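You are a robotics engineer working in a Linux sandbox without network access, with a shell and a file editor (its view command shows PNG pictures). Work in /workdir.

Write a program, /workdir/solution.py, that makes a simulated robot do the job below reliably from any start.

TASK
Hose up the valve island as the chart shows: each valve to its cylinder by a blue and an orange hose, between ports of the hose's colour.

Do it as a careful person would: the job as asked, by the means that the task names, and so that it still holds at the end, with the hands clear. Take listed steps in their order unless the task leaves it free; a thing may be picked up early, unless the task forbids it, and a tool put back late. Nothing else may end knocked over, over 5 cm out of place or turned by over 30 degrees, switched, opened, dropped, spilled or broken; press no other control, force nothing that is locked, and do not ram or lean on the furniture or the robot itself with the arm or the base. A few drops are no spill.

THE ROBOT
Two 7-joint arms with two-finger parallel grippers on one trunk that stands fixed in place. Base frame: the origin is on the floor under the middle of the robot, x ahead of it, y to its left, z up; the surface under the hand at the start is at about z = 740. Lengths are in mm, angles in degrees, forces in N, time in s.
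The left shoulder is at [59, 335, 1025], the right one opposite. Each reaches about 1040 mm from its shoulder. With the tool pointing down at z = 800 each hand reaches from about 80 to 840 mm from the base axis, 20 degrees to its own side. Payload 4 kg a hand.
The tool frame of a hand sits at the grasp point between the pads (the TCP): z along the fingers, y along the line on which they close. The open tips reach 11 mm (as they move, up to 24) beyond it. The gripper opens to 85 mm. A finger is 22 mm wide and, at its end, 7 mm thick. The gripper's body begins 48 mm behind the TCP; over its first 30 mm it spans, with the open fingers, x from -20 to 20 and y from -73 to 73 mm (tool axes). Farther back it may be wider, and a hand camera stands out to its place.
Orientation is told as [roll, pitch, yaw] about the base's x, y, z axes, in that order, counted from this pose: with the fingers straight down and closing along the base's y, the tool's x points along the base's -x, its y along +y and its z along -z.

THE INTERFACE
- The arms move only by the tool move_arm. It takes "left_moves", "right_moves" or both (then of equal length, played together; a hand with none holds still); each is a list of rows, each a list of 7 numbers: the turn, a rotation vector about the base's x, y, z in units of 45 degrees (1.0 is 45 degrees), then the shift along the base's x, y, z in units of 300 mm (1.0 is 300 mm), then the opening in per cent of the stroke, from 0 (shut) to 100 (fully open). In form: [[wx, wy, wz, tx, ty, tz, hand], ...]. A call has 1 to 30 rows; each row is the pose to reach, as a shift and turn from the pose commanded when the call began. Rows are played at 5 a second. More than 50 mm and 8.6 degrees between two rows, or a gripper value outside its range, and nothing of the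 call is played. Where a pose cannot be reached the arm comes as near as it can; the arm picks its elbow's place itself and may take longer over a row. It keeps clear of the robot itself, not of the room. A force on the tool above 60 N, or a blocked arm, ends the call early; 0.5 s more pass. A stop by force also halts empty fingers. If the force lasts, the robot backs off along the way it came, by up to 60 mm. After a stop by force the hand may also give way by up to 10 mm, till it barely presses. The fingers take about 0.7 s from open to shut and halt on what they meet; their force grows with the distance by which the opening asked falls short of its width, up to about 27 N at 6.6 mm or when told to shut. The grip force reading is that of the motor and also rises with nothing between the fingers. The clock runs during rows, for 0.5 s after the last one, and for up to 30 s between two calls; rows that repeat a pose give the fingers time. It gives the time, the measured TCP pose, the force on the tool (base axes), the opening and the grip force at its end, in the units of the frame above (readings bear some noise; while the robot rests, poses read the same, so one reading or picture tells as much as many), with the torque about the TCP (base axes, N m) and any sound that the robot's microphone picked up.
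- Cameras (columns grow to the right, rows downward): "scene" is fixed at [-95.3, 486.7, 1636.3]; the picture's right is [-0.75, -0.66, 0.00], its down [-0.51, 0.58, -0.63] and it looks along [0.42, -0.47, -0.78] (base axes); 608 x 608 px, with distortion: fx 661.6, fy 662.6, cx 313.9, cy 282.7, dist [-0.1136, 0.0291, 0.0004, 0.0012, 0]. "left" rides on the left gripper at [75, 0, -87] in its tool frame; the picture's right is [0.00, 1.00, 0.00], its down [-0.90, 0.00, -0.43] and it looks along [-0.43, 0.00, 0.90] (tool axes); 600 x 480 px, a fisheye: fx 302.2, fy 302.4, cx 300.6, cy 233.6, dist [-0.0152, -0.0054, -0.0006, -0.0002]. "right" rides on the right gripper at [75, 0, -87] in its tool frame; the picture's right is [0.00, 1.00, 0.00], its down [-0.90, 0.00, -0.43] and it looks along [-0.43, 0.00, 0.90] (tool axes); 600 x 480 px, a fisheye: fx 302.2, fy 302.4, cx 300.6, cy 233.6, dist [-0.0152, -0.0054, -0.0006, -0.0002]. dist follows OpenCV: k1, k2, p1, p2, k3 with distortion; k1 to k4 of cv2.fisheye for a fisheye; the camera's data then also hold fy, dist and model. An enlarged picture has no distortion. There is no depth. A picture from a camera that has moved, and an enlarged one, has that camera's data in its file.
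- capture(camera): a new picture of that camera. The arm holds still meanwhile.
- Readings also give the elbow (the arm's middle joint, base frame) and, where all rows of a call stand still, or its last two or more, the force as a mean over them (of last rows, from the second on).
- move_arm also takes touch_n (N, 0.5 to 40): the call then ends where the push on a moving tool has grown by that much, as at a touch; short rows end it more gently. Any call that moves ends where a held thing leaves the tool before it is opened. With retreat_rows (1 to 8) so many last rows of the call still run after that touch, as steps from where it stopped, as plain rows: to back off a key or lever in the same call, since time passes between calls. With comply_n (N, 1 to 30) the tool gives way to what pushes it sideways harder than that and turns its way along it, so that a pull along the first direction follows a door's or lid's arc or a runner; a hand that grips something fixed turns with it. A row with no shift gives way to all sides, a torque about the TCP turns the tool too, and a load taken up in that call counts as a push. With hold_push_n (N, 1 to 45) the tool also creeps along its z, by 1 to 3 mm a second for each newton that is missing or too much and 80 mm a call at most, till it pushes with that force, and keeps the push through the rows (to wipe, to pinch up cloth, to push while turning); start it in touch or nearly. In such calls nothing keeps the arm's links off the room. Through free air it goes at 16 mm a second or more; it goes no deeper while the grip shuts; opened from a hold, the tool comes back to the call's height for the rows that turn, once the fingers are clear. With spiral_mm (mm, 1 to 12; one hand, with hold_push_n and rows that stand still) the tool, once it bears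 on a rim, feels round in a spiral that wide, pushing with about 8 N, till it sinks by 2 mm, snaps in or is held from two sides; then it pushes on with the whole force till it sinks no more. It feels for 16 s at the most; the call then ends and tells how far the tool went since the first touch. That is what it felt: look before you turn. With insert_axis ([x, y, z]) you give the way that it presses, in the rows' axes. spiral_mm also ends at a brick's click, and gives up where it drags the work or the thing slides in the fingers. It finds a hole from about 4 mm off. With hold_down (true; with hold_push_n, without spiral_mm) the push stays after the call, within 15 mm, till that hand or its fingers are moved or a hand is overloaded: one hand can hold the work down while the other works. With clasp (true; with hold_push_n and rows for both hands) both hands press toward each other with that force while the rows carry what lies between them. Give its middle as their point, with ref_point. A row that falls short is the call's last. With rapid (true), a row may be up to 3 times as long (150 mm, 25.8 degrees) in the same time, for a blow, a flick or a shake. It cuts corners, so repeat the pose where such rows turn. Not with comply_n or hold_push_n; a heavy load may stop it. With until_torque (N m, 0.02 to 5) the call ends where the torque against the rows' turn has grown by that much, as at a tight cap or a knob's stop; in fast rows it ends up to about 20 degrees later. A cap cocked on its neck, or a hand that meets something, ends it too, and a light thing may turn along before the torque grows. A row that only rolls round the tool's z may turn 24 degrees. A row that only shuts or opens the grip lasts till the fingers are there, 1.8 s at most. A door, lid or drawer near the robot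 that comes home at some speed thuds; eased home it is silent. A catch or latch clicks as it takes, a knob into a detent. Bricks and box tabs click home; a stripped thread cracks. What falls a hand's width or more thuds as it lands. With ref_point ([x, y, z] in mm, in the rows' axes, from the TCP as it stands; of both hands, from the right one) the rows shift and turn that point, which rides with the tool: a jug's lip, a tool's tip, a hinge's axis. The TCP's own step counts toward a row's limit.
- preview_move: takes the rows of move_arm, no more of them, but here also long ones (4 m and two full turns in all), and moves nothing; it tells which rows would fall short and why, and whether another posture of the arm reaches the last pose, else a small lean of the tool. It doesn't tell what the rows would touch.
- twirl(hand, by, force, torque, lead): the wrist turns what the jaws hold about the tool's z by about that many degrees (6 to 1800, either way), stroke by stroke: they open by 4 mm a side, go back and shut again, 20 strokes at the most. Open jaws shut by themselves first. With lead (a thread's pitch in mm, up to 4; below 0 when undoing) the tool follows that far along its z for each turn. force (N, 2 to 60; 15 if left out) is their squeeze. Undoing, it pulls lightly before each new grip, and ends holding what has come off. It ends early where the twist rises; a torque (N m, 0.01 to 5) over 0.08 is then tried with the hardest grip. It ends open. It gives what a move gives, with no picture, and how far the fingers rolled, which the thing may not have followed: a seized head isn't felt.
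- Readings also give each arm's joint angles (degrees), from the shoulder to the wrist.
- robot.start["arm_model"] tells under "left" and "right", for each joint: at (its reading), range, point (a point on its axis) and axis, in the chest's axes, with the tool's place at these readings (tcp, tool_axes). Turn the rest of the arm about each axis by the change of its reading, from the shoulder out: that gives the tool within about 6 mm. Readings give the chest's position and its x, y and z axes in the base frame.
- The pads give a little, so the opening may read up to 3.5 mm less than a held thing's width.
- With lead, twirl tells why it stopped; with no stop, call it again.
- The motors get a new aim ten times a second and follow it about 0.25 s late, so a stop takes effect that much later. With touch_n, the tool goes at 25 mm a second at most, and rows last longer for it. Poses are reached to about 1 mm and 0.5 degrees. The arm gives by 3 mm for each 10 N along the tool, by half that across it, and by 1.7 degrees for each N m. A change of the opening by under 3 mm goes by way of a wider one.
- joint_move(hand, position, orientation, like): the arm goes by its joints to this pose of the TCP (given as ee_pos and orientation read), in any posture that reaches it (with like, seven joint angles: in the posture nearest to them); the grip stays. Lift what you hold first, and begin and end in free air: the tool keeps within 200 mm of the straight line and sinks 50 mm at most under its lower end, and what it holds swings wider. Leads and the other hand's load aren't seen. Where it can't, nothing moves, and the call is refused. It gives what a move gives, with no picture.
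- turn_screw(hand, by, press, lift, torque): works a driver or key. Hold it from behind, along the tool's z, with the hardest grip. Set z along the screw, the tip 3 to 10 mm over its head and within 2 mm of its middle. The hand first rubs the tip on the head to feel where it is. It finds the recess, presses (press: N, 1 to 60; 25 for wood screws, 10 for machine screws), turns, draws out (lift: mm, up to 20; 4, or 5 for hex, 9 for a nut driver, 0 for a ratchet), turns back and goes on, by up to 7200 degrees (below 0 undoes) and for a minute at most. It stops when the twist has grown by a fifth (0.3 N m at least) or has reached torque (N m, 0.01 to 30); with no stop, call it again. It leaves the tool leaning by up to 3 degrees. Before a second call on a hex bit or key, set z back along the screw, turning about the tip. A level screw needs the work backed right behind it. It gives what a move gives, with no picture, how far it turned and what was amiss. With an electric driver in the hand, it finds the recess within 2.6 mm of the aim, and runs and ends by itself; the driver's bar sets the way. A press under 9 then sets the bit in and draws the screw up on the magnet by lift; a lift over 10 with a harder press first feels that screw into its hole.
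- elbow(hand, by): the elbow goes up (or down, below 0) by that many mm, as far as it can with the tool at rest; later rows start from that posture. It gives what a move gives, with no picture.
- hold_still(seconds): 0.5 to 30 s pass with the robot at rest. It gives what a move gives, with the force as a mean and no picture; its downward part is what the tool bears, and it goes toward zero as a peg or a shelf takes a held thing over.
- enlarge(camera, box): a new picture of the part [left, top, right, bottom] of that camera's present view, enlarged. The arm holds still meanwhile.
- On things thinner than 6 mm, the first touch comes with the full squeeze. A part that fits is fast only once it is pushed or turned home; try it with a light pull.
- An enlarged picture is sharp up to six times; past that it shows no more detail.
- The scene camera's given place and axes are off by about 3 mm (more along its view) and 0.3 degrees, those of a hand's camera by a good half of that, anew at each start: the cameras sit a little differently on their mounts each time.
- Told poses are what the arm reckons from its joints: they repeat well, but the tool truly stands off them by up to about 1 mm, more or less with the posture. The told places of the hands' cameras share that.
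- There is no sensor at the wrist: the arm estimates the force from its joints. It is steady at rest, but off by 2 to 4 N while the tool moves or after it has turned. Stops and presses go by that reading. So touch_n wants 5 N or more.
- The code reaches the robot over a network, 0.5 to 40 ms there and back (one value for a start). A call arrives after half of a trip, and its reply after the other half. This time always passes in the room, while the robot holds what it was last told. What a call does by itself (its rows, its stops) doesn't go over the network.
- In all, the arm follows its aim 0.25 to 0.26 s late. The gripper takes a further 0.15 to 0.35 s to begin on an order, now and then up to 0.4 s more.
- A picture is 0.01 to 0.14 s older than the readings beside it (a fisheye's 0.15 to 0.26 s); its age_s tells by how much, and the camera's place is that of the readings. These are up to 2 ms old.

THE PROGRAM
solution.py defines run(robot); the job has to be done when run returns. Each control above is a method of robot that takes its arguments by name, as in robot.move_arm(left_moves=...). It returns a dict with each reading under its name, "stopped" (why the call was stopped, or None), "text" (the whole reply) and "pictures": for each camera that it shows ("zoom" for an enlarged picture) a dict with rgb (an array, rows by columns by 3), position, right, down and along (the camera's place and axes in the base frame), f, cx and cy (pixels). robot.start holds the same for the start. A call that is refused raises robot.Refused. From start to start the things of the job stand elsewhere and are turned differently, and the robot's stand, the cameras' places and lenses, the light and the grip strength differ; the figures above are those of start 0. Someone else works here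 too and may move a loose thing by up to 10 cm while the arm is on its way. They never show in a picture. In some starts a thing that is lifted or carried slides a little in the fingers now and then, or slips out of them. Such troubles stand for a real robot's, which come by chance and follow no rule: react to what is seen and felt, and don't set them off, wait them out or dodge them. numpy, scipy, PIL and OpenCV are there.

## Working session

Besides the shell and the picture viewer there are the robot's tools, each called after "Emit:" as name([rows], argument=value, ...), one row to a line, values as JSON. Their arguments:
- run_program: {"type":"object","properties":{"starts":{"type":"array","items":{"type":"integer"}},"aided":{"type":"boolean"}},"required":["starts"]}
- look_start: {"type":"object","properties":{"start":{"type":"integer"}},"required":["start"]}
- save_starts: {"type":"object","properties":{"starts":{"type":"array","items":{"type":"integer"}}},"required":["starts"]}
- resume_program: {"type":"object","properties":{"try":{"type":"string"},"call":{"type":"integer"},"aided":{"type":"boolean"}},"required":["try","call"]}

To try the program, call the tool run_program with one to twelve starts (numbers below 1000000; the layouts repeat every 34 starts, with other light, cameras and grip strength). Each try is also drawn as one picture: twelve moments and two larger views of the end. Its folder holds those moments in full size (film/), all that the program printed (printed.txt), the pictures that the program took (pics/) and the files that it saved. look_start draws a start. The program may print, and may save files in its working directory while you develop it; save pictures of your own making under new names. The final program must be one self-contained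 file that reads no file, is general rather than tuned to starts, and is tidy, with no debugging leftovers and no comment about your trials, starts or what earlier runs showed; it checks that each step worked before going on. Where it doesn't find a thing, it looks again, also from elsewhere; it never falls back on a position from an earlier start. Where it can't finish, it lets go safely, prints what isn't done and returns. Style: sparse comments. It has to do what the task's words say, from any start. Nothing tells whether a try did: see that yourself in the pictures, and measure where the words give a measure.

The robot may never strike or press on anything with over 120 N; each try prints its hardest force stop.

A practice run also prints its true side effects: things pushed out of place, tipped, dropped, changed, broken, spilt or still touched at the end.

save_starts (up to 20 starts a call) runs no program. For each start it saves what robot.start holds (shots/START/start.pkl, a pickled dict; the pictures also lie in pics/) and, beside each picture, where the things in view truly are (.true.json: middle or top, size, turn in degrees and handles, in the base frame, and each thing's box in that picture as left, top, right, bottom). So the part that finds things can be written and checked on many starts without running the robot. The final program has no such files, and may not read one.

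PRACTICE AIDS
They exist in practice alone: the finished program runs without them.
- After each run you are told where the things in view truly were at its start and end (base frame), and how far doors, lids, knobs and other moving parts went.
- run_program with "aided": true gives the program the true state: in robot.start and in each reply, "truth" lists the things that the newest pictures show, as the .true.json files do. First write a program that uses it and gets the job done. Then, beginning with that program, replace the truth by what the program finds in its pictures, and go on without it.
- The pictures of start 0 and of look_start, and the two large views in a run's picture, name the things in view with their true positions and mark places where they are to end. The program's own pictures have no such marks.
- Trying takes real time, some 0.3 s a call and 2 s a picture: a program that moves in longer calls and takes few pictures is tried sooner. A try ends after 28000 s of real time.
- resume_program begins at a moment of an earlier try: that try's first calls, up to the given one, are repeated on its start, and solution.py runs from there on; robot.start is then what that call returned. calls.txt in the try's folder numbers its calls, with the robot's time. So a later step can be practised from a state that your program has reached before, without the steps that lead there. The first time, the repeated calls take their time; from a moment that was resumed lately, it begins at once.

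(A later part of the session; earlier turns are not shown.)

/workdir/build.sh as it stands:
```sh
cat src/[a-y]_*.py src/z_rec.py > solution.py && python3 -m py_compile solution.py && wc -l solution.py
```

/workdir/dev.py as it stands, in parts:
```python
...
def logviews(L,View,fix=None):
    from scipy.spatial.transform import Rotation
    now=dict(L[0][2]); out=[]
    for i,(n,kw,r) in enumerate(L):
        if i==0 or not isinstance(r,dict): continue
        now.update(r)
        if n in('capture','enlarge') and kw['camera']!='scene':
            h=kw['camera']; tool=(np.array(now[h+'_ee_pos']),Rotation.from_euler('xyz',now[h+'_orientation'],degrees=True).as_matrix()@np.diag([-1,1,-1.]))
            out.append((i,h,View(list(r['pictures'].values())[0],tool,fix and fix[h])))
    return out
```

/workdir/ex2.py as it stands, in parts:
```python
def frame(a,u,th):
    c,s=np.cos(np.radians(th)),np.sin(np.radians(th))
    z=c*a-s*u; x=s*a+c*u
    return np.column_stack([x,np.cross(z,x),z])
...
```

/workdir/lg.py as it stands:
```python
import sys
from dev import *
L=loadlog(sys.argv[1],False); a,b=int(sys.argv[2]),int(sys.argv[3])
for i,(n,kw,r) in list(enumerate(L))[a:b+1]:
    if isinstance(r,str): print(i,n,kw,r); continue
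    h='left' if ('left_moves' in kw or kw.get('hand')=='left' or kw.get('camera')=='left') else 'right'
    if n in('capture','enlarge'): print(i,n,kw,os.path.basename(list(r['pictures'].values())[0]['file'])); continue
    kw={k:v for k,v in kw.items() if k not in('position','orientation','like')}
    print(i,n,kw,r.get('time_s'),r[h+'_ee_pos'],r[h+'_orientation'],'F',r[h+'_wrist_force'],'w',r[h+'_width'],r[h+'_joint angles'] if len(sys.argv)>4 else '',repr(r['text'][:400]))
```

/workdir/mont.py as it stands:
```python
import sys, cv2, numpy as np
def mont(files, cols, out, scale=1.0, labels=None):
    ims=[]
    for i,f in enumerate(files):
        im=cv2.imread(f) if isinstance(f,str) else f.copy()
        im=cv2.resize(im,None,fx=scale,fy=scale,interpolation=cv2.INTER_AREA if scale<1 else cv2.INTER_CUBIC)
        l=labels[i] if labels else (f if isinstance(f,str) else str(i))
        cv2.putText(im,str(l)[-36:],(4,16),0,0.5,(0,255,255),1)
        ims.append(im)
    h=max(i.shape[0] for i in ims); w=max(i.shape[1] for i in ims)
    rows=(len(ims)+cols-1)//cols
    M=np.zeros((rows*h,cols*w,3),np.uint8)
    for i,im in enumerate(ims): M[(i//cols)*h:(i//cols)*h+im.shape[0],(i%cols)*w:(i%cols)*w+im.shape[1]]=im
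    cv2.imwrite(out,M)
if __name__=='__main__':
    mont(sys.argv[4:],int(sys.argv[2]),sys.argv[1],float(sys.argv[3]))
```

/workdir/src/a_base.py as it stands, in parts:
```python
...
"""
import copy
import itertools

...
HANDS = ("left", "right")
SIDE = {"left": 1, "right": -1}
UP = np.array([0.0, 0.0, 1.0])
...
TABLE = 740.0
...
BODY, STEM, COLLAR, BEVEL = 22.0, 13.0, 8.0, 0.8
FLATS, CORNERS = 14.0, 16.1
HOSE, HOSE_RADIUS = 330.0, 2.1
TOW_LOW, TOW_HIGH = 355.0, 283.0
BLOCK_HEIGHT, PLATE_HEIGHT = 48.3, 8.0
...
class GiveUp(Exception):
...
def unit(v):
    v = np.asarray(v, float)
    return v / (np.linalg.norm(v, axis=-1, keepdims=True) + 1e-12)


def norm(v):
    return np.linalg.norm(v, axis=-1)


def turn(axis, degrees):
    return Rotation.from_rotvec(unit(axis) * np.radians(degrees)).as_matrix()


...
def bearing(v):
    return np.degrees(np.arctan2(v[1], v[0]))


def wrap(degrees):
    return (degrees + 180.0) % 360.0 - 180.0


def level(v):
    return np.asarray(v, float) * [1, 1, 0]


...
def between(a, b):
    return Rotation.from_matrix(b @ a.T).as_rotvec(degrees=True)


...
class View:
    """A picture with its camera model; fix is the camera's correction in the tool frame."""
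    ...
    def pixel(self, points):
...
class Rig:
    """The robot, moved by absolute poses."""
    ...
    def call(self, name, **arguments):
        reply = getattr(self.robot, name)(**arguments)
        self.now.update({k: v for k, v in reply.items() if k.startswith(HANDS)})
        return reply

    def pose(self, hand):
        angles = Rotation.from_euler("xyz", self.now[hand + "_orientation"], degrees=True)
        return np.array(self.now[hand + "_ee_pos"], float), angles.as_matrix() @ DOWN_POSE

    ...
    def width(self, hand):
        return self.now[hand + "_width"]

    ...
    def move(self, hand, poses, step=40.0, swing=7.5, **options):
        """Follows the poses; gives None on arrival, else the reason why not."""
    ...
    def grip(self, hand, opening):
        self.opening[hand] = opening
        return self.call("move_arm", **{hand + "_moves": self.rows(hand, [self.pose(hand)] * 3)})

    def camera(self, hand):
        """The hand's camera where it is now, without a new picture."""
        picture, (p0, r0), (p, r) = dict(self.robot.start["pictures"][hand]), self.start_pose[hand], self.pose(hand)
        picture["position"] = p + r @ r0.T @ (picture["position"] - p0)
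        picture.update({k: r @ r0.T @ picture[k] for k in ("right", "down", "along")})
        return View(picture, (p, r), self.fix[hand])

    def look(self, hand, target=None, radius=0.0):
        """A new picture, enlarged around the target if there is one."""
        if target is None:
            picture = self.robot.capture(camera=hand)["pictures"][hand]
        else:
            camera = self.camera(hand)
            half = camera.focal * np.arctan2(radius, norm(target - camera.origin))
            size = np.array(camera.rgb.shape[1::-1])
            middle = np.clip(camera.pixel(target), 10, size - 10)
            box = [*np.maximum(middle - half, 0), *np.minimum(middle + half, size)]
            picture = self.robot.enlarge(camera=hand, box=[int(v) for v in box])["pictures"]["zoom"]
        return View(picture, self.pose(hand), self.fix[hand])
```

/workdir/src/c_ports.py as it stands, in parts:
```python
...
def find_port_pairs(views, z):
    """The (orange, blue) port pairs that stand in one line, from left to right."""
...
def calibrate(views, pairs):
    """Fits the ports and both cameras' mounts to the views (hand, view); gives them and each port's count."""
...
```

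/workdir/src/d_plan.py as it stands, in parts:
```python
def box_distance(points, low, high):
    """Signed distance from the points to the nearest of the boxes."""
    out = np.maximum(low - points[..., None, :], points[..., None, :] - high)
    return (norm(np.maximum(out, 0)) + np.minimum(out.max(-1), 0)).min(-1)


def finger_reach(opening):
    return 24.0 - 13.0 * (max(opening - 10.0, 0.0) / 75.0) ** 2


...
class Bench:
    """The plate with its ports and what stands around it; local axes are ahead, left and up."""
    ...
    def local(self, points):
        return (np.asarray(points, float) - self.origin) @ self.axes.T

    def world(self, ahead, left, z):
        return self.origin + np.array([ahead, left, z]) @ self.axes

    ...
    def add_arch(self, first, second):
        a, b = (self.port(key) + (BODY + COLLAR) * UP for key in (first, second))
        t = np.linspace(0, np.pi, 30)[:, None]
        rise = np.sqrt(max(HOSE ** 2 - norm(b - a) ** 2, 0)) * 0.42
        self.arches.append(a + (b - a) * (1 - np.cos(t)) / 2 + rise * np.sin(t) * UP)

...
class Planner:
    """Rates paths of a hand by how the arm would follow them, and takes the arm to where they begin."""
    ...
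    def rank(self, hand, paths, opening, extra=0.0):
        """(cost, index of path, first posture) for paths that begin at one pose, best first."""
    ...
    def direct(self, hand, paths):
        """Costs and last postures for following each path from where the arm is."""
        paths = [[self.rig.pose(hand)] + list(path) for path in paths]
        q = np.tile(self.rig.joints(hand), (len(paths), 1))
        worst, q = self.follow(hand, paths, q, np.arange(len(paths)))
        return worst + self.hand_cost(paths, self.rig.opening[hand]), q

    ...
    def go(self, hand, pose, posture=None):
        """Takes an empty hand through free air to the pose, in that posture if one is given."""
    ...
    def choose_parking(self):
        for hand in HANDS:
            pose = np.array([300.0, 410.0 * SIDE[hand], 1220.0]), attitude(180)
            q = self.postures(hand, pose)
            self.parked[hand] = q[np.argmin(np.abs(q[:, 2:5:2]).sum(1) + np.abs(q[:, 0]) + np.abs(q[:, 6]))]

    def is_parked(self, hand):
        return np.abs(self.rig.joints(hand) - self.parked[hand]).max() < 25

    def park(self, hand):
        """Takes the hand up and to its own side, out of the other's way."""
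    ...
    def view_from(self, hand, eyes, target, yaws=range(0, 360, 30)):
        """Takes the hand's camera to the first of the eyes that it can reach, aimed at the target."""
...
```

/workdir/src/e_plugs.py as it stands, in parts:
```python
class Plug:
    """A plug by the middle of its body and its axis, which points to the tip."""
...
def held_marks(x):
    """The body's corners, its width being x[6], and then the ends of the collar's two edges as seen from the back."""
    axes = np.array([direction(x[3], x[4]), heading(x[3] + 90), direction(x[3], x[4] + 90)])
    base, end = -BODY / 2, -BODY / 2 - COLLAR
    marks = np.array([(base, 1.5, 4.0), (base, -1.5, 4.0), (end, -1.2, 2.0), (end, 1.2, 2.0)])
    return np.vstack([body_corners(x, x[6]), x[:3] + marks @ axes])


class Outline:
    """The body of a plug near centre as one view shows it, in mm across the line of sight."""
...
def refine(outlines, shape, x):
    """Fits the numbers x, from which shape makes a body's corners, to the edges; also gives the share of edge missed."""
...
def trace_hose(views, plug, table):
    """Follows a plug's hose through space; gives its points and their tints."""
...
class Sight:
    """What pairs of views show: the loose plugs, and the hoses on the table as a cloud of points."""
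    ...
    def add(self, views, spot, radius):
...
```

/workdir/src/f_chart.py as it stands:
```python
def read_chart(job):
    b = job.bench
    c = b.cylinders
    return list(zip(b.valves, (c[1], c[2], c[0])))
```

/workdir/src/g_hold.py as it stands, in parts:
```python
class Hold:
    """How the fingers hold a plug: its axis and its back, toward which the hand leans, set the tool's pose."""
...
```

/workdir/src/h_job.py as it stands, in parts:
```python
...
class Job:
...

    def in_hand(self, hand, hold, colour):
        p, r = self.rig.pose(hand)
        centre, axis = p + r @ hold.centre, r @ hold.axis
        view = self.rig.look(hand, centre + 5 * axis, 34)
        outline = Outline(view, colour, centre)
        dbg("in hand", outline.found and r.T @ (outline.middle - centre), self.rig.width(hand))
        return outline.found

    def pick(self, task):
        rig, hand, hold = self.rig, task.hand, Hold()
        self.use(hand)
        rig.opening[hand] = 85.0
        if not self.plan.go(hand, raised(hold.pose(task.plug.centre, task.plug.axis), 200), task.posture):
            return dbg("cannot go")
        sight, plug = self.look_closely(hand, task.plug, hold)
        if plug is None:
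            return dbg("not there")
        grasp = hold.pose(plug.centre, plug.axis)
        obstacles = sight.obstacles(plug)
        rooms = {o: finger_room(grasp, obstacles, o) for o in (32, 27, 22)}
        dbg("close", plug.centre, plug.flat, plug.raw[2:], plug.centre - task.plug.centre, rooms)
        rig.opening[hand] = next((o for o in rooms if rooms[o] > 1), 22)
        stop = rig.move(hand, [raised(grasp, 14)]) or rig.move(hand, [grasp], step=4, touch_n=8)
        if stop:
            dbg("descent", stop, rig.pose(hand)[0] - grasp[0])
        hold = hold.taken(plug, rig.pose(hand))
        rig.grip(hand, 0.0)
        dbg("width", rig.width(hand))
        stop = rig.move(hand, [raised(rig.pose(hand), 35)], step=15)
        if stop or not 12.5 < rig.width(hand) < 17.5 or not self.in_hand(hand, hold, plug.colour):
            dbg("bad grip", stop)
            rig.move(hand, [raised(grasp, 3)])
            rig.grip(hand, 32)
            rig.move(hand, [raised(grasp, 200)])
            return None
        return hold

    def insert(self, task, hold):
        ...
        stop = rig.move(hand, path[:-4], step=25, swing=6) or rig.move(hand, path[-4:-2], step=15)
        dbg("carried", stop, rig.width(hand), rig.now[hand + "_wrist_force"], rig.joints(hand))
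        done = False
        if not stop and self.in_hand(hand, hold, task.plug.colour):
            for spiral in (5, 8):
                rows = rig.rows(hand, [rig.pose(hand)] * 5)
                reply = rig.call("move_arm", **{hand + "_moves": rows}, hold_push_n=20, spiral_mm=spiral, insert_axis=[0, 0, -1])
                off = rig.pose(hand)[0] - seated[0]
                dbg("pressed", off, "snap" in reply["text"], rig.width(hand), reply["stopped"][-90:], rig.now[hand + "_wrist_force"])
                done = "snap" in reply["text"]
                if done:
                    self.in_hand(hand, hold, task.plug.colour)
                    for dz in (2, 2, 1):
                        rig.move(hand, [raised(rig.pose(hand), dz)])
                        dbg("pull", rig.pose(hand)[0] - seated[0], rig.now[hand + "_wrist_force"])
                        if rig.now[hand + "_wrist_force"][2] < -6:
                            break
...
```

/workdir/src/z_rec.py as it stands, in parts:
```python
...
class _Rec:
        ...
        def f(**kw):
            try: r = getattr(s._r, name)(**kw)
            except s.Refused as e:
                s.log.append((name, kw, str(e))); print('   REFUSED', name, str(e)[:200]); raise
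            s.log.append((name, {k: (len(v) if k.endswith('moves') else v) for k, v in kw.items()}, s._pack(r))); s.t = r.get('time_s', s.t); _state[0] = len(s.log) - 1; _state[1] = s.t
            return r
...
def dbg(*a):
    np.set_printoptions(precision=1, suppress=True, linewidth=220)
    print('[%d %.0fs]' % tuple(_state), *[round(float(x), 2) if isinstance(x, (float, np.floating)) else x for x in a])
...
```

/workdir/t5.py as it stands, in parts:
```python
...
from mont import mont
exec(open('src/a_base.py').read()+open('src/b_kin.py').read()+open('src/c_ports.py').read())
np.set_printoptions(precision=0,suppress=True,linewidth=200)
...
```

```bash
cd /workdir && python3 - <<'E'
s=open('src/a_base.py').read()
s=s.replace('''        if target is None:
            picture = self.robot.capture''','''        self.call("hold_still", seconds=0.5)
        if target is None:
            picture = self.robot.capture''')
open('src/a_base.py','w').write(s)
s=open('src/h_job.py').read()
a=s.index('    def in_hand'); b=s.index('    def pick')
s=s[:a]+'''    def in_hand(self, hand, hold, colour):
        """The hold as the hand's camera shows it, or None if no plug is held."""
        p, r = self.rig.pose(hand)
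        centre, axes = p + r @ hold.centre, np.array([hold.axis, np.cross(hold.back, hold.axis), hold.back]) @ r.T
        outline = Outline(self.rig.look(hand, centre + 3 * axes[0], 34), colour, centre)
        if not outline.found:
            return dbg("in hand: nothing")
        x = [*(axes @ (outline.middle - centre)), 0, 0, 0, CORNERS]
        free, misfit = refine([outline], lambda x: centre + held_marks(x) @ axes, x)
        x, rigid = refine([outline], lambda x: centre + held_marks(np.insert(x, 4, 0)) @ axes, np.delete(free, 4))
        seen = copy.copy(hold)
        seen.centre = r.T @ (centre + x[:3] @ axes - p)
        dbg("in hand", (seen.centre - Hold().centre) @ np.array([hold.axis, hold.back]).T, x[3:], rigid, "free", free, misfit, self.rig.width(hand))
        return seen

'''+s[b:]
s=s.replace('''        if stop or not 12.5 < rig.width(hand) < 17.5 or not self.in_hand(hand, hold, plug.colour):''','''        dbg("taken", (hold.centre - Hold().centre) @ np.array([hold.axis, hold.back]).T)
        hold = not stop and 12.5 < rig.width(hand) < 17.5 and self.in_hand(hand, hold, plug.colour)
        if not hold:''')
s=s.replace('reply["stopped"][-90:]','str(reply["stopped"])[-60:]')
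open('src/h_job.py','w').write(s)
E
sh build.sh
```

```text
1311 solution.py
```

Emit:
run_program(starts=[12])

```text
start 12: the program ran to its end; ended at 136 s after 71 calls; force stops 0; side effects: none; picture: runs/009_start12/film.png
truly, at the start (base frame, mm): blue air hose middle [387.0, 224.0, 744.0]; blue hose plug middle [368.0, 41.0, 747.0], turned -8.0 degrees; blue hose plug middle [383.0, 408.0, 747.0], turned -1.0 degrees; blue air hose middle [382.0, 136.0, 743.0]; blue hose plug middle [378.0, -48.0, 747.0], turned 1.0 degrees; blue hose plug middle [374.0, 320.0, 747.0], turned -2.0 degrees; blue air hose middle [517.0, 182.0, 743.0]; blue hose plug middle [493.0, -1.0, 747.0], turned -6.0 degrees; blue hose plug middle [529.0, 366.0, 747.0], turned -6.0 degrees; orange air hose middle [346.0, -393.0, 743.0]; orange hose plug middle [328.0, -209.0, 747.0], turned 4.0 degrees; orange hose plug middle [352.0, -577.0, 747.0], turned 4.0 degrees; orange air hose middle [417.0, -373.0, 744.0]; orange hose plug middle [422.0, -189.0, 747.0], turned -4.0 degrees; orange hose plug middle [401.0, -557.0, 747.0], turned -3.0 degrees; orange air hose middle [418.0, -281.0, 743.0]
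truly, at the end (base frame, mm): blue air hose middle [407.0, 213.0, 743.0]; blue hose plug middle [371.0, 38.0, 747.0], turned -23.0 degrees; blue hose plug middle [385.0, 394.0, 747.0], turned 9.0 degrees; blue air hose middle [580.0, -20.0, 800.0]; blue hose plug middle [610.0, -138.0, 797.0], turned -62.0 degrees; blue hose plug middle [469.0, 98.0, 747.0], turned 51.0 degrees; blue air hose middle [517.0, 182.0, 743.0]; blue hose plug middle [493.0, -1.0, 747.0], turned -6.0 degrees; blue hose plug middle [529.0, 366.0, 747.0], turned -6.0 degrees; orange air hose middle [346.0, -393.0, 743.0]; orange hose plug middle [328.0, -209.0, 747.0], turned 4.0 degrees; orange hose plug middle [352.0, -577.0, 747.0], turned 4.0 degrees; orange air hose middle [417.0, -373.0, 744.0]; orange hose plug middle [422.0, -189.0, 747.0], turned -4.0 degrees; orange hose plug middle [401.0, -557.0, 747.0], turned -3.0 degrees; orange air hose middle [418.0, -281.0, 743.0]
[26 51s] calibration 0.05 [0.4 0.2 0.1] [4 6 8 8 8 8 8 8 6 7 4 3]
[26 51s] bench [569.5 -99.3   0. ] 740.35 [4 6 8 8 8 8 8 8 6 7 4 3]
[39 75s]   cand [-193.    54.2  747.4] 10.24 1.0 1.88 3.46
[39 75s]   cand [-77.3 100.7 747.4] 10.85 1.0 4.13 3.46
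[39 75s]   cand [-202.1  143.5  747.4] -2.09 1.0 20.7 22.2
[39 75s] LEAD left (3, 'blue') [-193.    54.2  747.4] [array([-216.6,   24.4]), array([-219.2,   -8.2])] rest [-128.2  189.6    0. ] back -154.82 3.46
[46 92s] close [376.9 -44.7 747.4] True [745.6  91.2  -2.   -3.8] [0.5 1.1 0. ] {32: np.float64(10.568982875771008), 27: np.float64(10.568982875771008), 22: np.float64(10.568982875771008)}
[49 98s] width 15.6
[50 99s] taken [-0.1  0.2]
[52 100s] in hand [-0.1 -0.5] [-1.  -2.3 15.6] 0.16 free [-0.3 -0.6  0.4 -1.  -3.6 -2.2 15.4] 0.13 15.6
[54 107s] carried None 15.6 [-4.0, -2.5, -1.4] [ 55.6  66.2 -10.2  52.4  59.1  70.5  69.7]
[56 108s] in hand [ 0.3 -0. ] [-0.4 -1.9 15.4] 0.14 free [ 0.5  0.   0.3 -0.4  1.8 -2.  15.4] 0.13 15.6
[57 112s] pressed [-0.1 -1.1 -1. ] True 15.6 d from two sides; the commanded pose is now the measured one [-1.3, -3.4, -0.2]
[59 114s] in hand [0.  5.2] [-0.4  0.3 14.8] 0.29 free [ 0.3  0.2  6.5 -0.1  8.2  0.3 14.7] 0.16 15.6
[60 115s] pull [-0.  -1.1 -0.9] [-1.3, -3.9, -5.4]
[61 116s] pull [-0.1 -1.   0. ] [-1.7, -4.8, -10.2]
[63 121s] away None
[70 130s]   cand [-76.4 100.7 747.4] [-0.1 -1.   0. ] True 181.04 497.26 0.95 745.35
[70 130s]   cand [-197.5  140.   747.4] [-0.4 -0.9 -0. ] True 296.73 562.96 0.76 745.35
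[70 130s]   cand [-99.1 196.7 747.4] [-0.8  0.6  0. ] True 272.81 40.24 0.67 843.96
Not done: unreachable
```

```bash
cd /workdir; python3 lg.py 009_start12 39 69 | grep -E "hold_still|move_arm" | cut -c1-130 | sed -n 1,12p; python3 mont.py tmp/a.png 3 0.9 $(ls runs/009_start12/pics/*.png | tail -3); sed -i "s/for run in (.*/for run in ('009_start12',):/" t13.py; python3 t13.py
```

```text
41 move_arm {'left_moves': 5} 88.8 [404.2, -30.2, 855.9] [0.3, 45.1, 91.4] F [1.5, 1.2, 2.1] w 85.1  "left joints allow a turn abo
42 hold_still {'seconds': 0.5} 89.8 [299.9, -410.1, 1219.8] [-0.1, 0.0, -180.0] F [5.6, -2.6, 3.1] w 85.1  ''
44 move_arm {'left_moves': 4} 91.2 [348.2, -31.6, 856.1] [-0.3, 45.2, 91.4] F [1.0, 0.0, 2.4] w 85.1  "left joints allow a turn ab
45 hold_still {'seconds': 0.5} 92.2 [299.9, -410.0, 1219.9] [-0.1, 0.0, -180.0] F [5.9, -2.2, 3.9] w 85.1  ''
47 move_arm {'left_moves': 5} 94.3 [376.2, -30.2, 780.1] [0.5, 44.7, 91.7] F [0.3, 1.7, 3.4] w 32.0  "left joints allow a turn abo
48 move_arm {'left_moves': 6, 'touch_n': 8} 96.0 [375.9, -29.9, 765.8] [-0.1, 45.2, 91.3] F [0.8, -1.0, 0.9] w 32.0  "left joints 
49 move_arm {'left_moves': 3} 97.5 [376.0, -29.9, 766.0] [-0.1, 45.2, 91.3] F [1.1, -0.9, 1.3] w 15.6  "left joints allow a turn a
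50 move_arm {'left_moves': 5} 99.0 [376.5, -29.6, 800.6] [-0.2, 45.2, 91.3] F [0.4, -0.1, -1.3] w 15.6  "left joints allow a turn 
51 hold_still {'seconds': 0.5} 100.1 [299.9, -410.1, 1219.9] [-0.1, 0.0, -180.0] F [4.0, -2.1, 3.2] w 85.1  ''
53 move_arm {'left_moves': 24} 105.5 [560.9, -160.7, 867.3] [0.0, -45.0, 25.0] F [-3.2, -2.2, -1.9] w 15.6  "left joints allow a t
54 move_arm {'left_moves': 7} 107.4 [593.1, -146.0, 830.5] [0.0, -45.0, 25.0] F [-4.0, -2.5, -1.4] w 15.6  "left joints allow a tu
55 hold_still {'seconds': 0.5} 108.4 [299.9, -410.1, 1219.8] [-0.1, 0.0, -180.0] F [3.3, -1.4, 2.9] w 85.1  ''
calibration 0.05205442290380101 [0.43 0.23 0.15] [4 6 8 8 8 8 8 8 6 7 4 3]
009_start12 [0.52 0.4  0.28 0.18] told camera in tool std [0.53 0.58 0.23]
```

View /workdir/tmp/a.png

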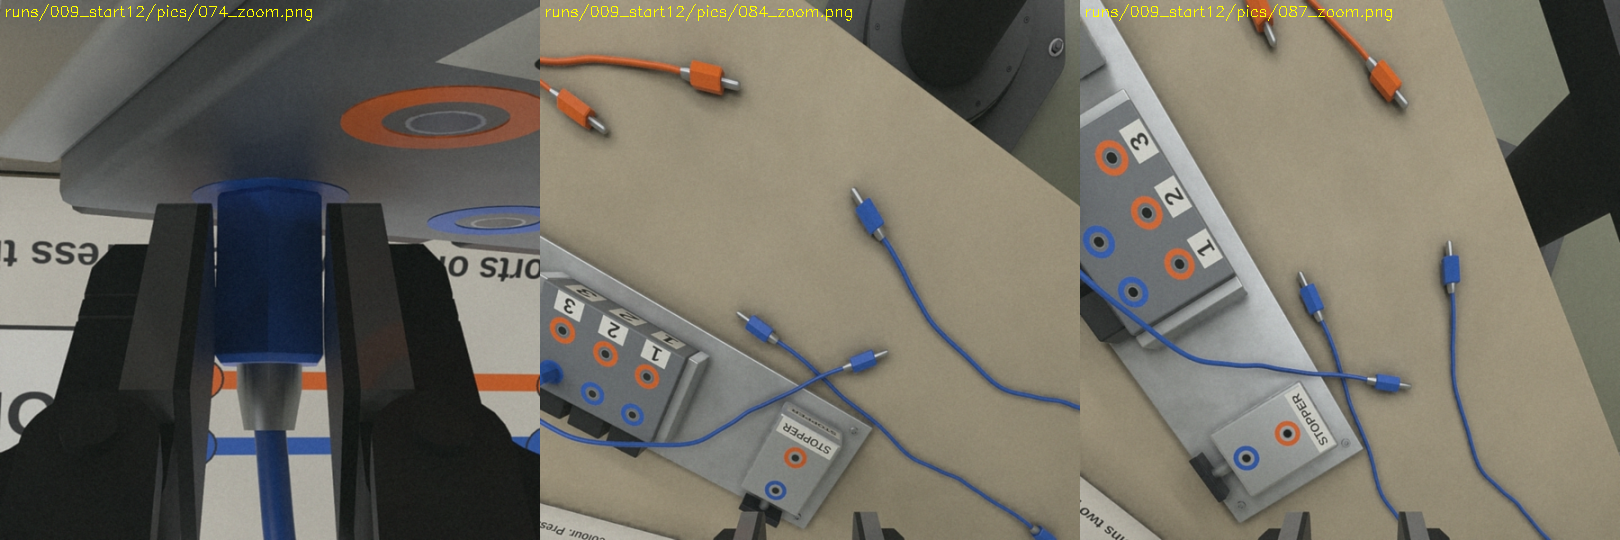

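```bash
cd /workdir && python3 - <<'E'
s=open('src/a_base.py').read()
a=s.index('    def camera(self, hand)')
s=s[:a]+'''    def mounted(self, hand, picture):
        """The picture as a view from the hand's present pose; the camera's mount is taken as rigid."""
        first, (p0, r0), (p, r) = self.robot.start["pictures"][hand], self.start_pose[hand], self.pose(hand)
        place = {k: r @ r0.T @ first[k] for k in ("right", "down", "along")}
        place["position"] = p + r @ r0.T @ (first["position"] - p0)
        return View({**picture, **place}, (p, r), self.fix[hand])

    def look(self, hand, target=None, radius=0.0):
        """A new picture, enlarged around the target if there is one."""
        if target is None:
            return self.mounted(hand, self.robot.capture(camera=hand)["pictures"][hand])
        camera = self.mounted(hand, self.robot.start["pictures"][hand])
        half = camera.focal * np.arctan2(radius, norm(target - camera.origin))
        size = np.array(camera.rgb.shape[1::-1])
        middle = np.clip(camera.pixel(target), 10, size - 10)
        box = [*np.maximum(middle - half, 0), *np.minimum(middle + half, size)]
        return self.mounted(hand, self.robot.enlarge(camera=hand, box=[int(v) for v in box])["pictures"]["zoom"])
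'''
s=s.replace("355.0, 283.0","355.0, 278.0")
open('src/a_base.py','w').write(s)
s=open('dev.py').read()
s=s.replace("            out.append((i,h,View(list(r['pictures'].values())[0],tool,fix and fix[h])))",
"""            S=L[0][2]; p0=np.array(S[h+'_ee_pos']); r0=Rotation.from_euler('xyz',S[h+'_orientation'],degrees=True).as_matrix()@np.diag([-1,1,-1.]); f=S['pictures'][h]
            pic=dict(list(r['pictures'].values())[0]); pic.update({k:tool[1]@r0.T@f[k] for k in('right','down','along')}); pic['position']=tool[0]+tool[1]@r0.T@(f['position']-p0)
            out.append((i,h,View(pic,tool,fix and fix[h])))""")
open('dev.py','w').write(s)
E
rm tmp/cal_0*.pkl
cat > src/g_hold.py <<'E'


class Hold:
    """How the fingers hold a plug: its middle, its axis and its back, in the tool frame."""

    def __init__(self, centre, axis, back):
        self.centre, self.axis, self.back = (np.array(v, float) for v in (centre, axis, back))
        self.axes = np.array([self.axis, np.cross(self.back, self.axis), self.back])

    def pose(self, centre, axis, back=UP):
        back = unit(back - (back @ axis) * axis)
        r = np.column_stack([axis, np.cross(back, axis), back]) @ self.axes
        return centre - r @ self.centre, r

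    def insertion(self, port, back):
        """The poses before the port, high and low over it, in it and out of the plug's way."""
        seat = port + BODY / 2 * UP
        return [self.pose(seat + d, -UP, back) for d in
                (52 * UP + 35 * back, (STEM + 14) * UP, (STEM + 3) * UP, 0 * UP, 42 * back + 20 * UP)]


# Slanted fingers leave the plug's tip and hose free; upright ones only serve to move a plug on the table.
SLANTED = Hold([-2.5, 0, 23.5], unit([1, 0, 1]), unit([1, 0, -1]))
UPRIGHT = [Hold([0, 0, 18], [sign, 0, 0], [0, 0, -1]) for sign in (1, -1)]


def raised(pose, height):
    return pose[0] + height * UP, pose[1]


def finger_room(pose, obstacles, opening):
    """The least gap between the obstacles and the fingers as they come down and shut."""
    near = obstacles[norm(obstacles[:, :3] - pose[0]) < 90]
    if not len(near):
        return 20.0
    p = (near[:, :3] - pose[0]) @ pose[1]
    p[:, 1] = np.abs(p[:, 1])
    tip = finger_reach(CORNERS)
    low = np.array([[-11, CORNERS / 2 + 0.5, tip - 22], [-11, CORNERS / 2 + 0.5, -40]])
    high = np.array([[11, opening / 2 + 7, tip], [11, opening / 2 + 14, tip - 22]])
    return min((box_distance(p, low, high) - near[:, 3]).min(), 20.0)


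def place_cost(bench, places, obstacles):
    """How poor these places are for a plug that is to be picked up there."""
    cost = (np.maximum(np.abs(bench.local(places)[:, 0] + 178) - 25, 0) / 15) ** 2
    cost += (np.maximum(300 - places[:, 0], 0) / 15) ** 2
    if len(obstacles):
        cost += np.maximum(50 - cKDTree(obstacles[:, :2]).query(places[:, :2])[0], 0) / 7
    return cost


def towed(tail, leads, length):
    """The path of a hose's free end while the other end follows each row of leads."""
    path = [np.broadcast_to(tail, leads[:, 0].shape)]
    for k in range(leads.shape[1]):
        chord = leads[:, k] - path[-1]
        path.append(path[-1] + unit(chord) * np.maximum(norm(chord) - length[k], 0)[:, None])
    return np.stack(path, 1)


def plan_drags(bench, plug, tail, port, partner, obstacles):
    """Ways to tow a hose so that its free plug comes to lie clear: (cost, waypoints with headings, its place)."""
    start, goal, end = (bench.local(level(p)) for p in (plug.centre, port, tail))
    draw = np.random.default_rng(1).uniform(size=(2000, 4))
    span = min(start[1], goal[1] - 200), max(start[1], goal[1] + 200)
    stops = np.zeros((len(draw), 4, 3))
    stops[:, 0], stops[:, 3] = start, goal
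    stops[:, 1:3, 0] = -100 - min(200, bench.origin[0] - 360) * draw[:, :2]
    stops[:, 1:3, 1] = span[0] + (span[1] - span[0]) * draw[:, 2:]
    t, legs = np.arange(1, 13)[:, None] / 12, np.diff(stops, axis=1)
    leads = (stops[:, :3, None] + legs[:, :, None] * t).reshape(len(stops), -1, 3)
    path = towed(end, leads, np.concatenate([np.full(24, TOW_LOW), np.linspace(TOW_LOW, TOW_HIGH, 12)]))
    chords, rest = leads - path[:, 1:], bench.origin + path[:, -1] @ bench.axes
    across = bench.local(bench.pairs[:, 0])[:, 1]
    plate = np.array([[-53, across.min() - 50, -9]]), np.array([[300, across.max() + 52, 9]])
    rub = np.maximum(min(25, box_distance(end, *plate)) - box_distance(path, *plate).min(1), 0)
    slack = np.maximum(TOW_LOW - 25 - norm(chords[:, :24]).min(1), 0) + 2 * (TOW_HIGH - norm(chords[:, -1]))
    kink = np.maximum(0.3 - (unit(legs[:, :2]) * unit(chords[:, [0, 12]])).sum(-1), 0) * norm(legs[:, :2])
    cost = rub / 2 + slack / 12 + kink.sum(1) / 15 + norm(legs).sum(1) / 150 + place_cost(bench, rest, obstacles)
    cost += np.maximum(norm(rest - level(partner)) - 330, 0) / 40
    ways = []
    for i in np.argsort(cost)[:300]:
        if len(ways) < 3 and all(norm(stops[i] - stops[j]).max() > 70 for j in ways):
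            ways.append(i)
    return [(cost[i], [(bench.world(*stops[i, k]), unit(chords[i, 12 * k - 1]) @ bench.axes) for k in (1, 2)], rest[i])
            for i in ways]
E
cat > src/h_job.py <<'E'


class Task(SimpleNamespace):
    """One way to take a plug somewhere: cost, hand, posture, hold, plug, and where to."""


class Job:
    def __init__(self, robot):
        self.rig = Rig(robot)
        self.plan = Planner(self.rig)
        self.bench = None

    def use(self, hand):
        if not self.plan.park(HANDS[hand == "left"]):
            raise GiveUp("the idle arm cannot be taken out of the way")

    def set_up(self):
        rig, plan = self.rig, self.plan
        views = [View(rig.robot.start["pictures"][h]) for h in HANDS]
        pairs = find_port_pairs(views, TABLE + BLOCK_HEIGHT)
        plan.choose_parking()
        for spot, hand in itertools.product(((600, -130), (500, 0), (650, -280)), HANDS[::-1]):
            if len(pairs) == 6:
                break
            self.use(hand)
            target = np.array([*spot, TABLE])
            if plan.view_from(hand, [target + [-150 - 50 * k, 0, 480] for k in range(3)], target):
                views.append(rig.look(hand))
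                pairs = max(find_port_pairs(views[-1:], TABLE + BLOCK_HEIGHT),
                            find_port_pairs(views, TABLE + BLOCK_HEIGHT), key=lambda p: len(p) == 6)
        if len(pairs) != 6:
            raise GiveUp("the ports were not found")
        bench = plan.bench = Bench(pairs)
        middle, views = bench.local(pairs[:, 0])[:, 1].mean(), []
        for hand in HANDS[::-1]:
            self.use(hand)
            s = SIDE[hand]
            for aim, (ahead, left, z), yaw in ((90, (-30, 100, 230), 180), (60, (-110, 140, 200), 90),
                                               (0, (-60, 150, 210), 240), (40, (-130, 20, 210), 30)):
                eyes = [bench.world(ahead - 40 * k, middle + (left + 50 * k) * s, bench.top + z + 15 * k) for k in range(4)]
                if plan.view_from(hand, eyes, bench.world(20, middle + aim * s, bench.top), yaw * s + np.array([0, 30, -30])):
                    views.append((hand, rig.look(hand)))
        pairs, rig.fix, counts = calibrate(views, pairs)
        self.bench = plan.bench = Bench(pairs)
        dbg("bench", self.bench.origin, self.bench.table, counts)

    def look_at(self, sight, spot, radius=195.0):
        """Adds two views of the spot to the sight."""
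        bench, spot = self.bench, level(spot) + self.bench.table * UP
        busy = [h for h in HANDS if not self.plan.is_parked(h) and spot[1] * SIDE[h] > -150]
        near = "left" if spot[1] > 0 else "right"
        for hand in dict.fromkeys(busy + [near, HANDS[near == "left"]]):
            self.use(hand)
            views = []
            for shift in (-60, 60):
                eye = spot + shift * bench.ahead + 400 * UP
                eye[0] = np.clip(eye[0], 330 + shift, bench.origin[0] + shift - 20)
                toward = unit(np.array([330, 250 * SIDE[hand], eye[2]]) - eye)
                if self.plan.view_from(hand, [eye + 60 * k * toward for k in range(4)], spot):
                    views.append(self.rig.look(hand, spot, radius))
            if len(views) == 2:
                return sight.add(views, spot, radius - 5)
        return sight

    def best(self, tasks, paths):
        """The task and the arm that do best; each path goes on from the lifted plug."""
        found = []
        for hold in {id(t.hold): t.hold for t in tasks}.values():
            own = [i for i, t in enumerate(tasks) if t.hold is hold]
            grasp = hold.pose(tasks[0].plug.centre, tasks[0].plug.axis)
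            whole = [[raised(grasp, h) for h in (200, 90, 0, 35)] + paths[i] for i in own]
            for hand in HANDS:
                extra = np.array([tasks[i].cost for i in own]) + 0.5 * self.plan.is_parked(hand)
                for cost, k, posture in self.plan.rank(hand, whole, 26.0, extra)[:1]:
                    found.append(Task(**{**vars(tasks[own[k]]), "cost": cost, "hand": hand, "posture": posture}))
        return min(found, key=lambda t: t.cost, default=None)

    def carry_path(self, task, hold):
        """From the lifted plug to where the open hand has left it in its port."""
        bench, port = self.bench, self.bench.port(task.port)
        path = [hold.pose(level(at) + (bench.table + 45) * UP, axis) for at, axis in task.drag]
        insertion = hold.insertion(port, task.back)
        half = Rotation.from_rotvec(0.6 * between(path[-1][1], insertion[0][1]), degrees=True).as_matrix() @ path[-1][1]
        middle = level(0.45 * task.drag[-1][0] + 0.55 * (port + 35 * task.back)) + (bench.top + 70) * UP
        return path + [(middle - half @ hold.centre, half)] + insertion

    def plan_insertion(self, plug, drags):
        """The best way to take the plug to a port by one of the drags (cost, port, waypoints, rest), if there is one."""
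        tasks = []
        for (cost, port, drag, rest), lean in itertools.product(drags, (-75, -50, -25, 0, 25, 50, 75)):
            back = turn(UP, lean) @ -self.bench.ahead
            twist = wrap(bearing(back) - bearing(drag[-1][1]))
            tasks.append(Task(cost=cost + (twist / 70) ** 2 + (lean / 60) ** 2, hold=SLANTED, plug=plug,
                              port=port, back=back, drag=drag, rest=rest))
        return self.best(tasks, [self.carry_path(t, SLANTED) for t in tasks])

    def plan_shift(self, plug, obstacles, anchor=None):
        """The best way to lay a plug down at a clear place, within its hose's reach of the anchor if it has one."""
        bench, here = self.bench, level(plug.centre)
        plug = Plug(plug.colour, plug.centre, unit(level(plug.axis) + 1e-3 * bench.left))
        if anchor is None:
            pivot = here - TOW_LOW * plug.axis
            ways = [(turn(UP, a) @ plug.axis, TOW_LOW + d) for a in range(-40, 41, 4) for d in (0, 40, 80, 120)]
        else:
            pivot = level(anchor)
            ways = [(turn(UP, a) @ -bench.ahead, d) for a in range(-64, 65, 4) for d in (245, 270)]
        places = np.array([pivot + axis * d for axis, d in ways])
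        costs = place_cost(bench, places, obstacles) + norm(places - here) / 120 + 5 * (norm(places - here) < 30)
        chosen = []
        for i in np.argsort(costs):
            if len(chosen) < 5 and all(norm(places[i] - places[j]) > 35 for j in chosen):
                chosen.append(i)
        tasks = [Task(cost=costs[i], hold=hold, plug=plug, rest=places[i], axis=ways[i][0]) for i in chosen for hold in UPRIGHT]
        return self.best(tasks, [self.shift_path(t, plug) for t in tasks])

    def shift_path(self, task, plug):
        down = task.hold.pose(task.rest + (self.bench.table + FLATS / 2 + 0.5) * UP, task.axis)
        height = 30 if plug.centre[2] < self.bench.table + 12 and self.bench.local(plug.centre)[0] < -60 else 85
        start = task.hold.pose(level(plug.centre) + max(self.bench.table + height, plug.centre[2]) * UP, plug.axis)
        return [start, raised(down, height), down, raised(down, 160)]

    def look_closely(self, task):
        """From over the plug, two views across it; gives the sight and the plug as it lies now."""
        rig, plug, views = self.rig, task.plug, []
        p, r = raised(task.hold.pose(plug.centre, plug.axis), 90 if task.hold is SLANTED else 130)
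        for shift in (-28, 28):
            if rig.move(task.hand, [(p + shift * r[:, 1], r)]):
                return None, None
            views.append(rig.look(task.hand, plug.centre, 65))
        sight = Sight(self.bench).add(views, plug.centre, 62)
        same = [q for q in sight.plugs if q.colour == plug.colour and norm(q.centre - plug.centre) < 15]
        return sight, next((q for q in same if task.hold is not SLANTED or q.axis @ plug.axis > 0.9), None)

    def grasp(self, task):
        """Shuts the fingers on the task's plug and lifts it; gives how far they stayed up, or None without a plug."""
        rig, hand, hold = self.rig, task.hand, task.hold
        self.use(hand)
        rig.opening[hand] = 85.0
        if not self.plan.go(hand, raised(hold.pose(task.plug.centre, task.plug.axis), 200), task.posture):
            return dbg("cannot go")
        sight, plug = self.look_closely(task)
        if plug is None:
            return dbg("not there")
        axis = plug.axis if hold is SLANTED else task.plug.axis
        pose, obstacles = hold.pose(plug.centre, axis), sight.obstacles(plug)
        ways = list(itertools.product((0.0,) if hold is SLANTED else (0.0, 4.0), (32.0, 27.0, 22.0)))
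        rooms = [finger_room(raised(pose, up), obstacles, opening) for up, opening in ways]
        dbg("close", plug.flat, plug.raw[2:], plug.centre - task.plug.centre, np.array(rooms))
        if hold is SLANTED and max(rooms) < -0.5:
            return dbg("no room")
        up, rig.opening[hand] = ways[int(np.argmax(np.minimum(rooms, 0.4)))]
        stop = rig.move(hand, [raised(pose, 16)]) or rig.move(hand, [raised(pose, up)], step=4, touch_n=8)
        up = rig.pose(hand)[0][2] - pose[0][2]
        if stop:
            dbg("descent", stop, up)
        if up < (3 if hold is SLANTED else 6):
            rig.grip(hand, 0.0)
            if 12.5 < rig.width(hand) < (17.0 if hold is SLANTED else 23.0):
                if rig.move(hand, [raised(rig.pose(hand), 30)], step=15) is None:
                    return up
        dbg("bad grip", rig.width(hand))
        self.let_go(hand, raised(pose, max(up, 0) + 1))
        return None

    def let_go(self, hand, pose):
        """Lowers what the hand holds to the pose, opens and rises."""
        self.rig.move(hand, [pose], step=10, touch_n=8)
        self.rig.grip(hand, 27.0)
        self.rig.move(hand, [raised(self.rig.pose(hand), 60)])
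        self.withdraw(hand)

    def shift(self, task):
        dbg("SHIFT", task.hand, self.bench.local(task.plug.centre), self.bench.local(task.rest), task.cost)
        up = self.grasp(task)
        if up is None:
            return
        start, over, down, _ = self.shift_path(task, task.plug)
        if self.rig.move(task.hand, [start, over, raised(down, 12)], step=20, swing=6):
            down, up = self.rig.pose(task.hand), 0
        self.let_go(task.hand, raised(down, max(up, 0)))

    def in_hand(self, hand, colour):
        """The hold as the hand's camera shows it, or None if the plug is gone or sits badly."""
        p, r = self.rig.pose(hand)
        centre, axes = p + r @ SLANTED.centre, SLANTED.axes @ r.T
        outline = Outline(self.rig.look(hand, centre + 3 * axes[0], 34), colour, centre)
        if not outline.found:
            return dbg("in hand: nothing")
        x = [*(axes @ (outline.middle - centre)), 0, 0, 0, CORNERS]
        free, misfit = refine([outline], lambda x: centre + held_marks(x) @ axes, x)
        x, rigid = refine([outline], lambda x: centre + held_marks(np.insert(x, 4, 0)) @ axes, np.delete(free, 4))
        dbg("in hand", x, rigid, "free", free[[0, 2, 4]], misfit, self.rig.width(hand))
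        return Hold(SLANTED.centre + x[:3] @ SLANTED.axes, SLANTED.axis, SLANTED.back)

    def press(self, hand, seated, spiral):
        """Presses the plug into the port under it; tells whether it latched."""
        rig = self.rig
        rows = rig.rows(hand, [rig.pose(hand)] * 5)
        reply = rig.call("move_arm", **{hand + "_moves": rows}, hold_push_n=20, spiral_mm=spiral, insert_axis=[0, 0, -1])
        home, push = rig.pose(hand), rig.now[hand + "_wrist_force"][2]
        dbg("pressed", home[0] - seated[0], "snap" in reply["text"], rig.width(hand), str(reply["stopped"])[-100:-50], push)
        if "snap" not in reply["text"] and home[0][2] - seated[0][2] > 1.5:
            return False
        for _ in range(5):
            rig.move(hand, [raised(rig.pose(hand), 2.0)])
            rise, pull = rig.pose(hand)[0][2] - home[0][2], -rig.now[hand + "_wrist_force"][2]
            if pull > 8 or rise > 3:
                break
        dbg("pull", rise, pull)
        return pull > 8 and rise < 3

    def plug_in(self, task):
        """Does the task; tells whether the plug then sits in its port."""
        rig, hand, bench = self.rig, task.hand, self.bench
        if self.grasp(task) is None:
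            return False
        start = rig.pose(hand)
        hold = self.in_hand(hand, task.plug.colour)
        if hold is None:
            self.let_go(hand, raised(start, -30))
            return False
        path = self.carry_path(task, hold)
        stop = rig.move(hand, path[:-4], step=25, swing=6) or rig.move(hand, [path[-4]], step=15)
        if stop:
            dbg("carry", stop, rig.width(hand))
        for spiral in () if stop else (5, 8, 8):
            hold = self.in_hand(hand, task.plug.colour)
            if hold is None:
                break
            _, high, low, seated, away = hold.insertion(bench.port(task.port), task.back)
            if rig.move(hand, [high, low], step=8):
                break
            if self.press(hand, seated, spiral):
                bench.filled.add(task.port)
                rig.move(hand, [raised(rig.pose(hand), -2)])
                rig.grip(hand, 27.0)
                rig.move(hand, [away], step=15)
                self.withdraw(hand)
                return True
            rig.move(hand, [raised(rig.pose(hand), high[0][2] - rig.pose(hand)[0][2])], step=8)
        if rig.width(hand) > 8 and rig.move(hand, path[-5:len(task.drag) - 2:-1] if len(task.drag) > 1 else path[-5::-1], step=25, swing=6) is None:
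            self.let_go(hand, raised(rig.pose(hand), -36))
        else:
            self.let_go(hand, rig.pose(hand))
        return False

    def withdraw(self, hand):
        """Takes the open hand up and toward the robot, away from the hoses."""
        rig, bench = self.rig, self.bench
        p, r = rig.pose(hand)
        upright = Rotation.align_vectors([-UP], [r[:, 2]])[0].as_matrix() @ r
        ahead, left, _ = bench.local(p)
        ways = [[(bench.world(min(ahead, v), left - r[:, 2] @ bench.left * 40, p[2] + 50), r),
                 (bench.world(min(ahead, v), left, bench.table + 260), turned)]
                for v in (-90, -60, -30, 100) for turned in (upright, r)]
        costs, _ = self.plan.direct(hand, ways)
        stop = rig.move(hand, ways[int(np.argmin(costs + 0.3 * np.arange(len(ways))))])
        if stop or not np.isfinite(costs.min()):
            dbg("withdraw", stop, costs)

    def survey(self, colour, count):
        """Looks over the table until it has seen so many loose plugs of the colour."""
        sight, side = Sight(self.bench), 1 if colour == "blue" else -1
        spots = [(-115, 400), (-115, 110), (-115, -180), (-115, -460), (130, 400), (130, 0), (130, -400)]
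        for ahead, left in spots:
            self.look_at(sight, self.bench.world(ahead, left * side - 20, 0))
            if sum(p.colour == colour for p in sight.plugs) >= count and left < 400:
                break
        return sight

    def first_end(self, colour, links):
        """Puts one plug of a loose hose into a port of one of the links; gives the task that did."""
        bench, failed = self.bench, []
        for _ in range(10):
            sight, tasks, shifts = self.survey(colour, 2 * len(links)), [], []
            plugs = [p for p in sight.plugs if p.colour == colour]
            for plug in sorted(plugs, key=lambda p: bench.local(p.centre + 150 * p.axis)[1] ** 2)[:max(len(links), 2)]:
                hose = trace_hose(sight.views, plug, bench.table)[0]
                obstacles, tail = sight.obstacles(plug, hose), hose[-1] + 19 * unit(hose[-1] - hose[-4])
                failures = sum(norm(plug.centre - p) < 15 for p in failed)
                room = finger_room(SLANTED.pose(plug.centre, plug.axis), sight.obstacles(plug), 24)
                drags = [(cost + max(3 - room, 0) * 2 + 6 * failures, (a, colour), stops, rest)
                         for link in links for a, b in (link, link[::-1])
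                         for cost, stops, rest in plan_drags(bench, plug, tail, bench.port((a, colour)), bench.port((b, colour)), obstacles)]
                drags.sort(key=lambda d: d[0])
                task = failures < 2 and (self.plan_insertion(plug, drags[:5]) or self.plan_insertion(plug, drags[5:13]))
                dbg("  cand", bench.local(plug.centre), room, drags[0][0], task and task.cost)
                tasks += [task] if task else []
                shifts.append((failures, plug, obstacles))
            task = min(tasks, key=lambda t: t.cost, default=None)
            if task and task.cost < 30:
                dbg("LEAD", task.hand, task.port, bench.local(task.plug.centre), *[bench.local(at)[:2] for at, _ in task.drag], "rest", bench.local(task.rest), "back", bearing(task.back), task.cost)
                if self.plug_in(task):
                    return task
            else:
                shifts.sort(key=lambda s: s[0])
                task = next(filter(None, (self.plan_shift(plug, obstacles) for _, plug, obstacles in shifts)), None)
                if task is None:
                    raise GiveUp(f"no loose {colour} hose was found within reach")
                self.shift(task)
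            failed.append(task.plug.centre)
        raise GiveUp(f"no {colour} plug could be put in")

    def find_free_end(self, anchor, colour, expected):
        """The sight, the loose plug whose hose leads to the anchor, and that hose."""
        bench, sight = self.bench, Sight(self.bench)
        top = anchor + (BODY + COLLAR) * UP
        around = [anchor + v * bench.ahead + u * bench.left for v in (-170, 70) for u in (-140, 140)]
        for spot in [expected + 0.3 * (anchor - expected)] + sorted(around, key=lambda p: norm(p - expected)):
            self.look_at(sight, spot)
            found = []
            for plug in sight.plugs:
                if plug.colour == colour and norm(plug.tail - top) < HOSE:
                    hose, tint = trace_hose(sight.views, plug, bench.table)
                    found.append((norm(hose[-12:] - top).min(), plug, hose))
                    dbg("  cand", bench.local(plug.centre), plug.axis, plug.flat, norm(level(plug.centre - top)), found[-1][0], tint.mean(), hose[:, 2].max())
            miss, plug, hose = min(found, key=lambda f: f[0], default=(np.inf, None, None))
            if miss < 90:
                return sight, plug, hose
        raise GiveUp(f"the free end of a {colour} hose was not found")

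    def second_end(self, first, port, expected):
        """Puts the free plug of the hose that sits in the first port into the other one."""
        bench, anchor, failed = self.bench, self.bench.port(first), []
        for _ in range(10):
            sight, plug, hose = self.find_free_end(anchor, port[1], expected)
            inward = level(anchor - plug.centre)
            drag = [(plug.centre + unit(inward) * max(norm(inward) - 245, 0), unit(level(plug.axis) - 1e-3 * inward))]
            failures = sum(norm(plug.centre - p) < 15 for p in failed)
            task = failures % 2 == 0 and self.plan_insertion(plug, [(0.0, port, drag, None)])
            if task and task.cost < 20:
                dbg("TRAIL", task.hand, task.port, "back", bearing(task.back), task.cost)
                expected = plug.centre
                if self.plug_in(task):
                    return
            else:
                task = self.plan_shift(plug, sight.obstacles(plug, hose), anchor)
                if task is None:
                    raise GiveUp(f"a {port[1]} plug lies out of reach")
                self.shift(task)
                expected = task.rest
            failed.append(plug.centre)
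        raise GiveUp(f"a {port[1]} plug could not be put in")

    def work(self):
        self.set_up()
        chart = read_chart(self)
        for colour in ("blue", "orange"):
            links = list(chart)
            while links:
                task = self.first_end(colour, links)
                link = next(link for link in links if task.port[0] in link)
                port = sum(link) - task.port[0], colour
                self.second_end(task.port, port, task.rest)
                self.bench.add_arch(task.port, port)
                links.remove(link)
                self.look_at(Sight(self.bench), self.bench.world(20, -30, 0), 260)


def run(robot):
    job = Job(robot)
    try:
        job.work()
    except GiveUp as reason:
        print("Not done:", reason)
    for hand in HANDS:
        job.plan.park(hand)
E
sed -i 's/^import copy$//; s/^import itertools$/import itertools\nfrom types import SimpleNamespace/' src/a_base.py; sed -i 's/for the drags/for the drags/' src/h_job.py; sed -i 's/rise = np.sqrt(max(HOSE \*\* 2 - norm(b - a) \*\* 2, 0)) \* 0.42/rise = np.sqrt(max(HOSE ** 2 - norm(b - a) ** 2, 0)) * 0.4/' src/d_plan.py
python3 - <<'E'
import numpy as np
c=s=np.sqrt(.5); ax=np.array([s,0,c]); bk=np.array([c,0,-s]); print(np.array([-11,0,23.9])-(11-1.2-22*s)*ax+6*bk)
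E
sh build.sh
```

```text
[-2.68700577  0.         23.72771286]
1401 solution.py
```

```bash
cd /workdir && sed -i 's/\[-2.5, 0, 23.5\]/[-2.7, 0, 23.7]/' src/g_hold.py && sh build.sh
```

```text
1401 solution.py
```

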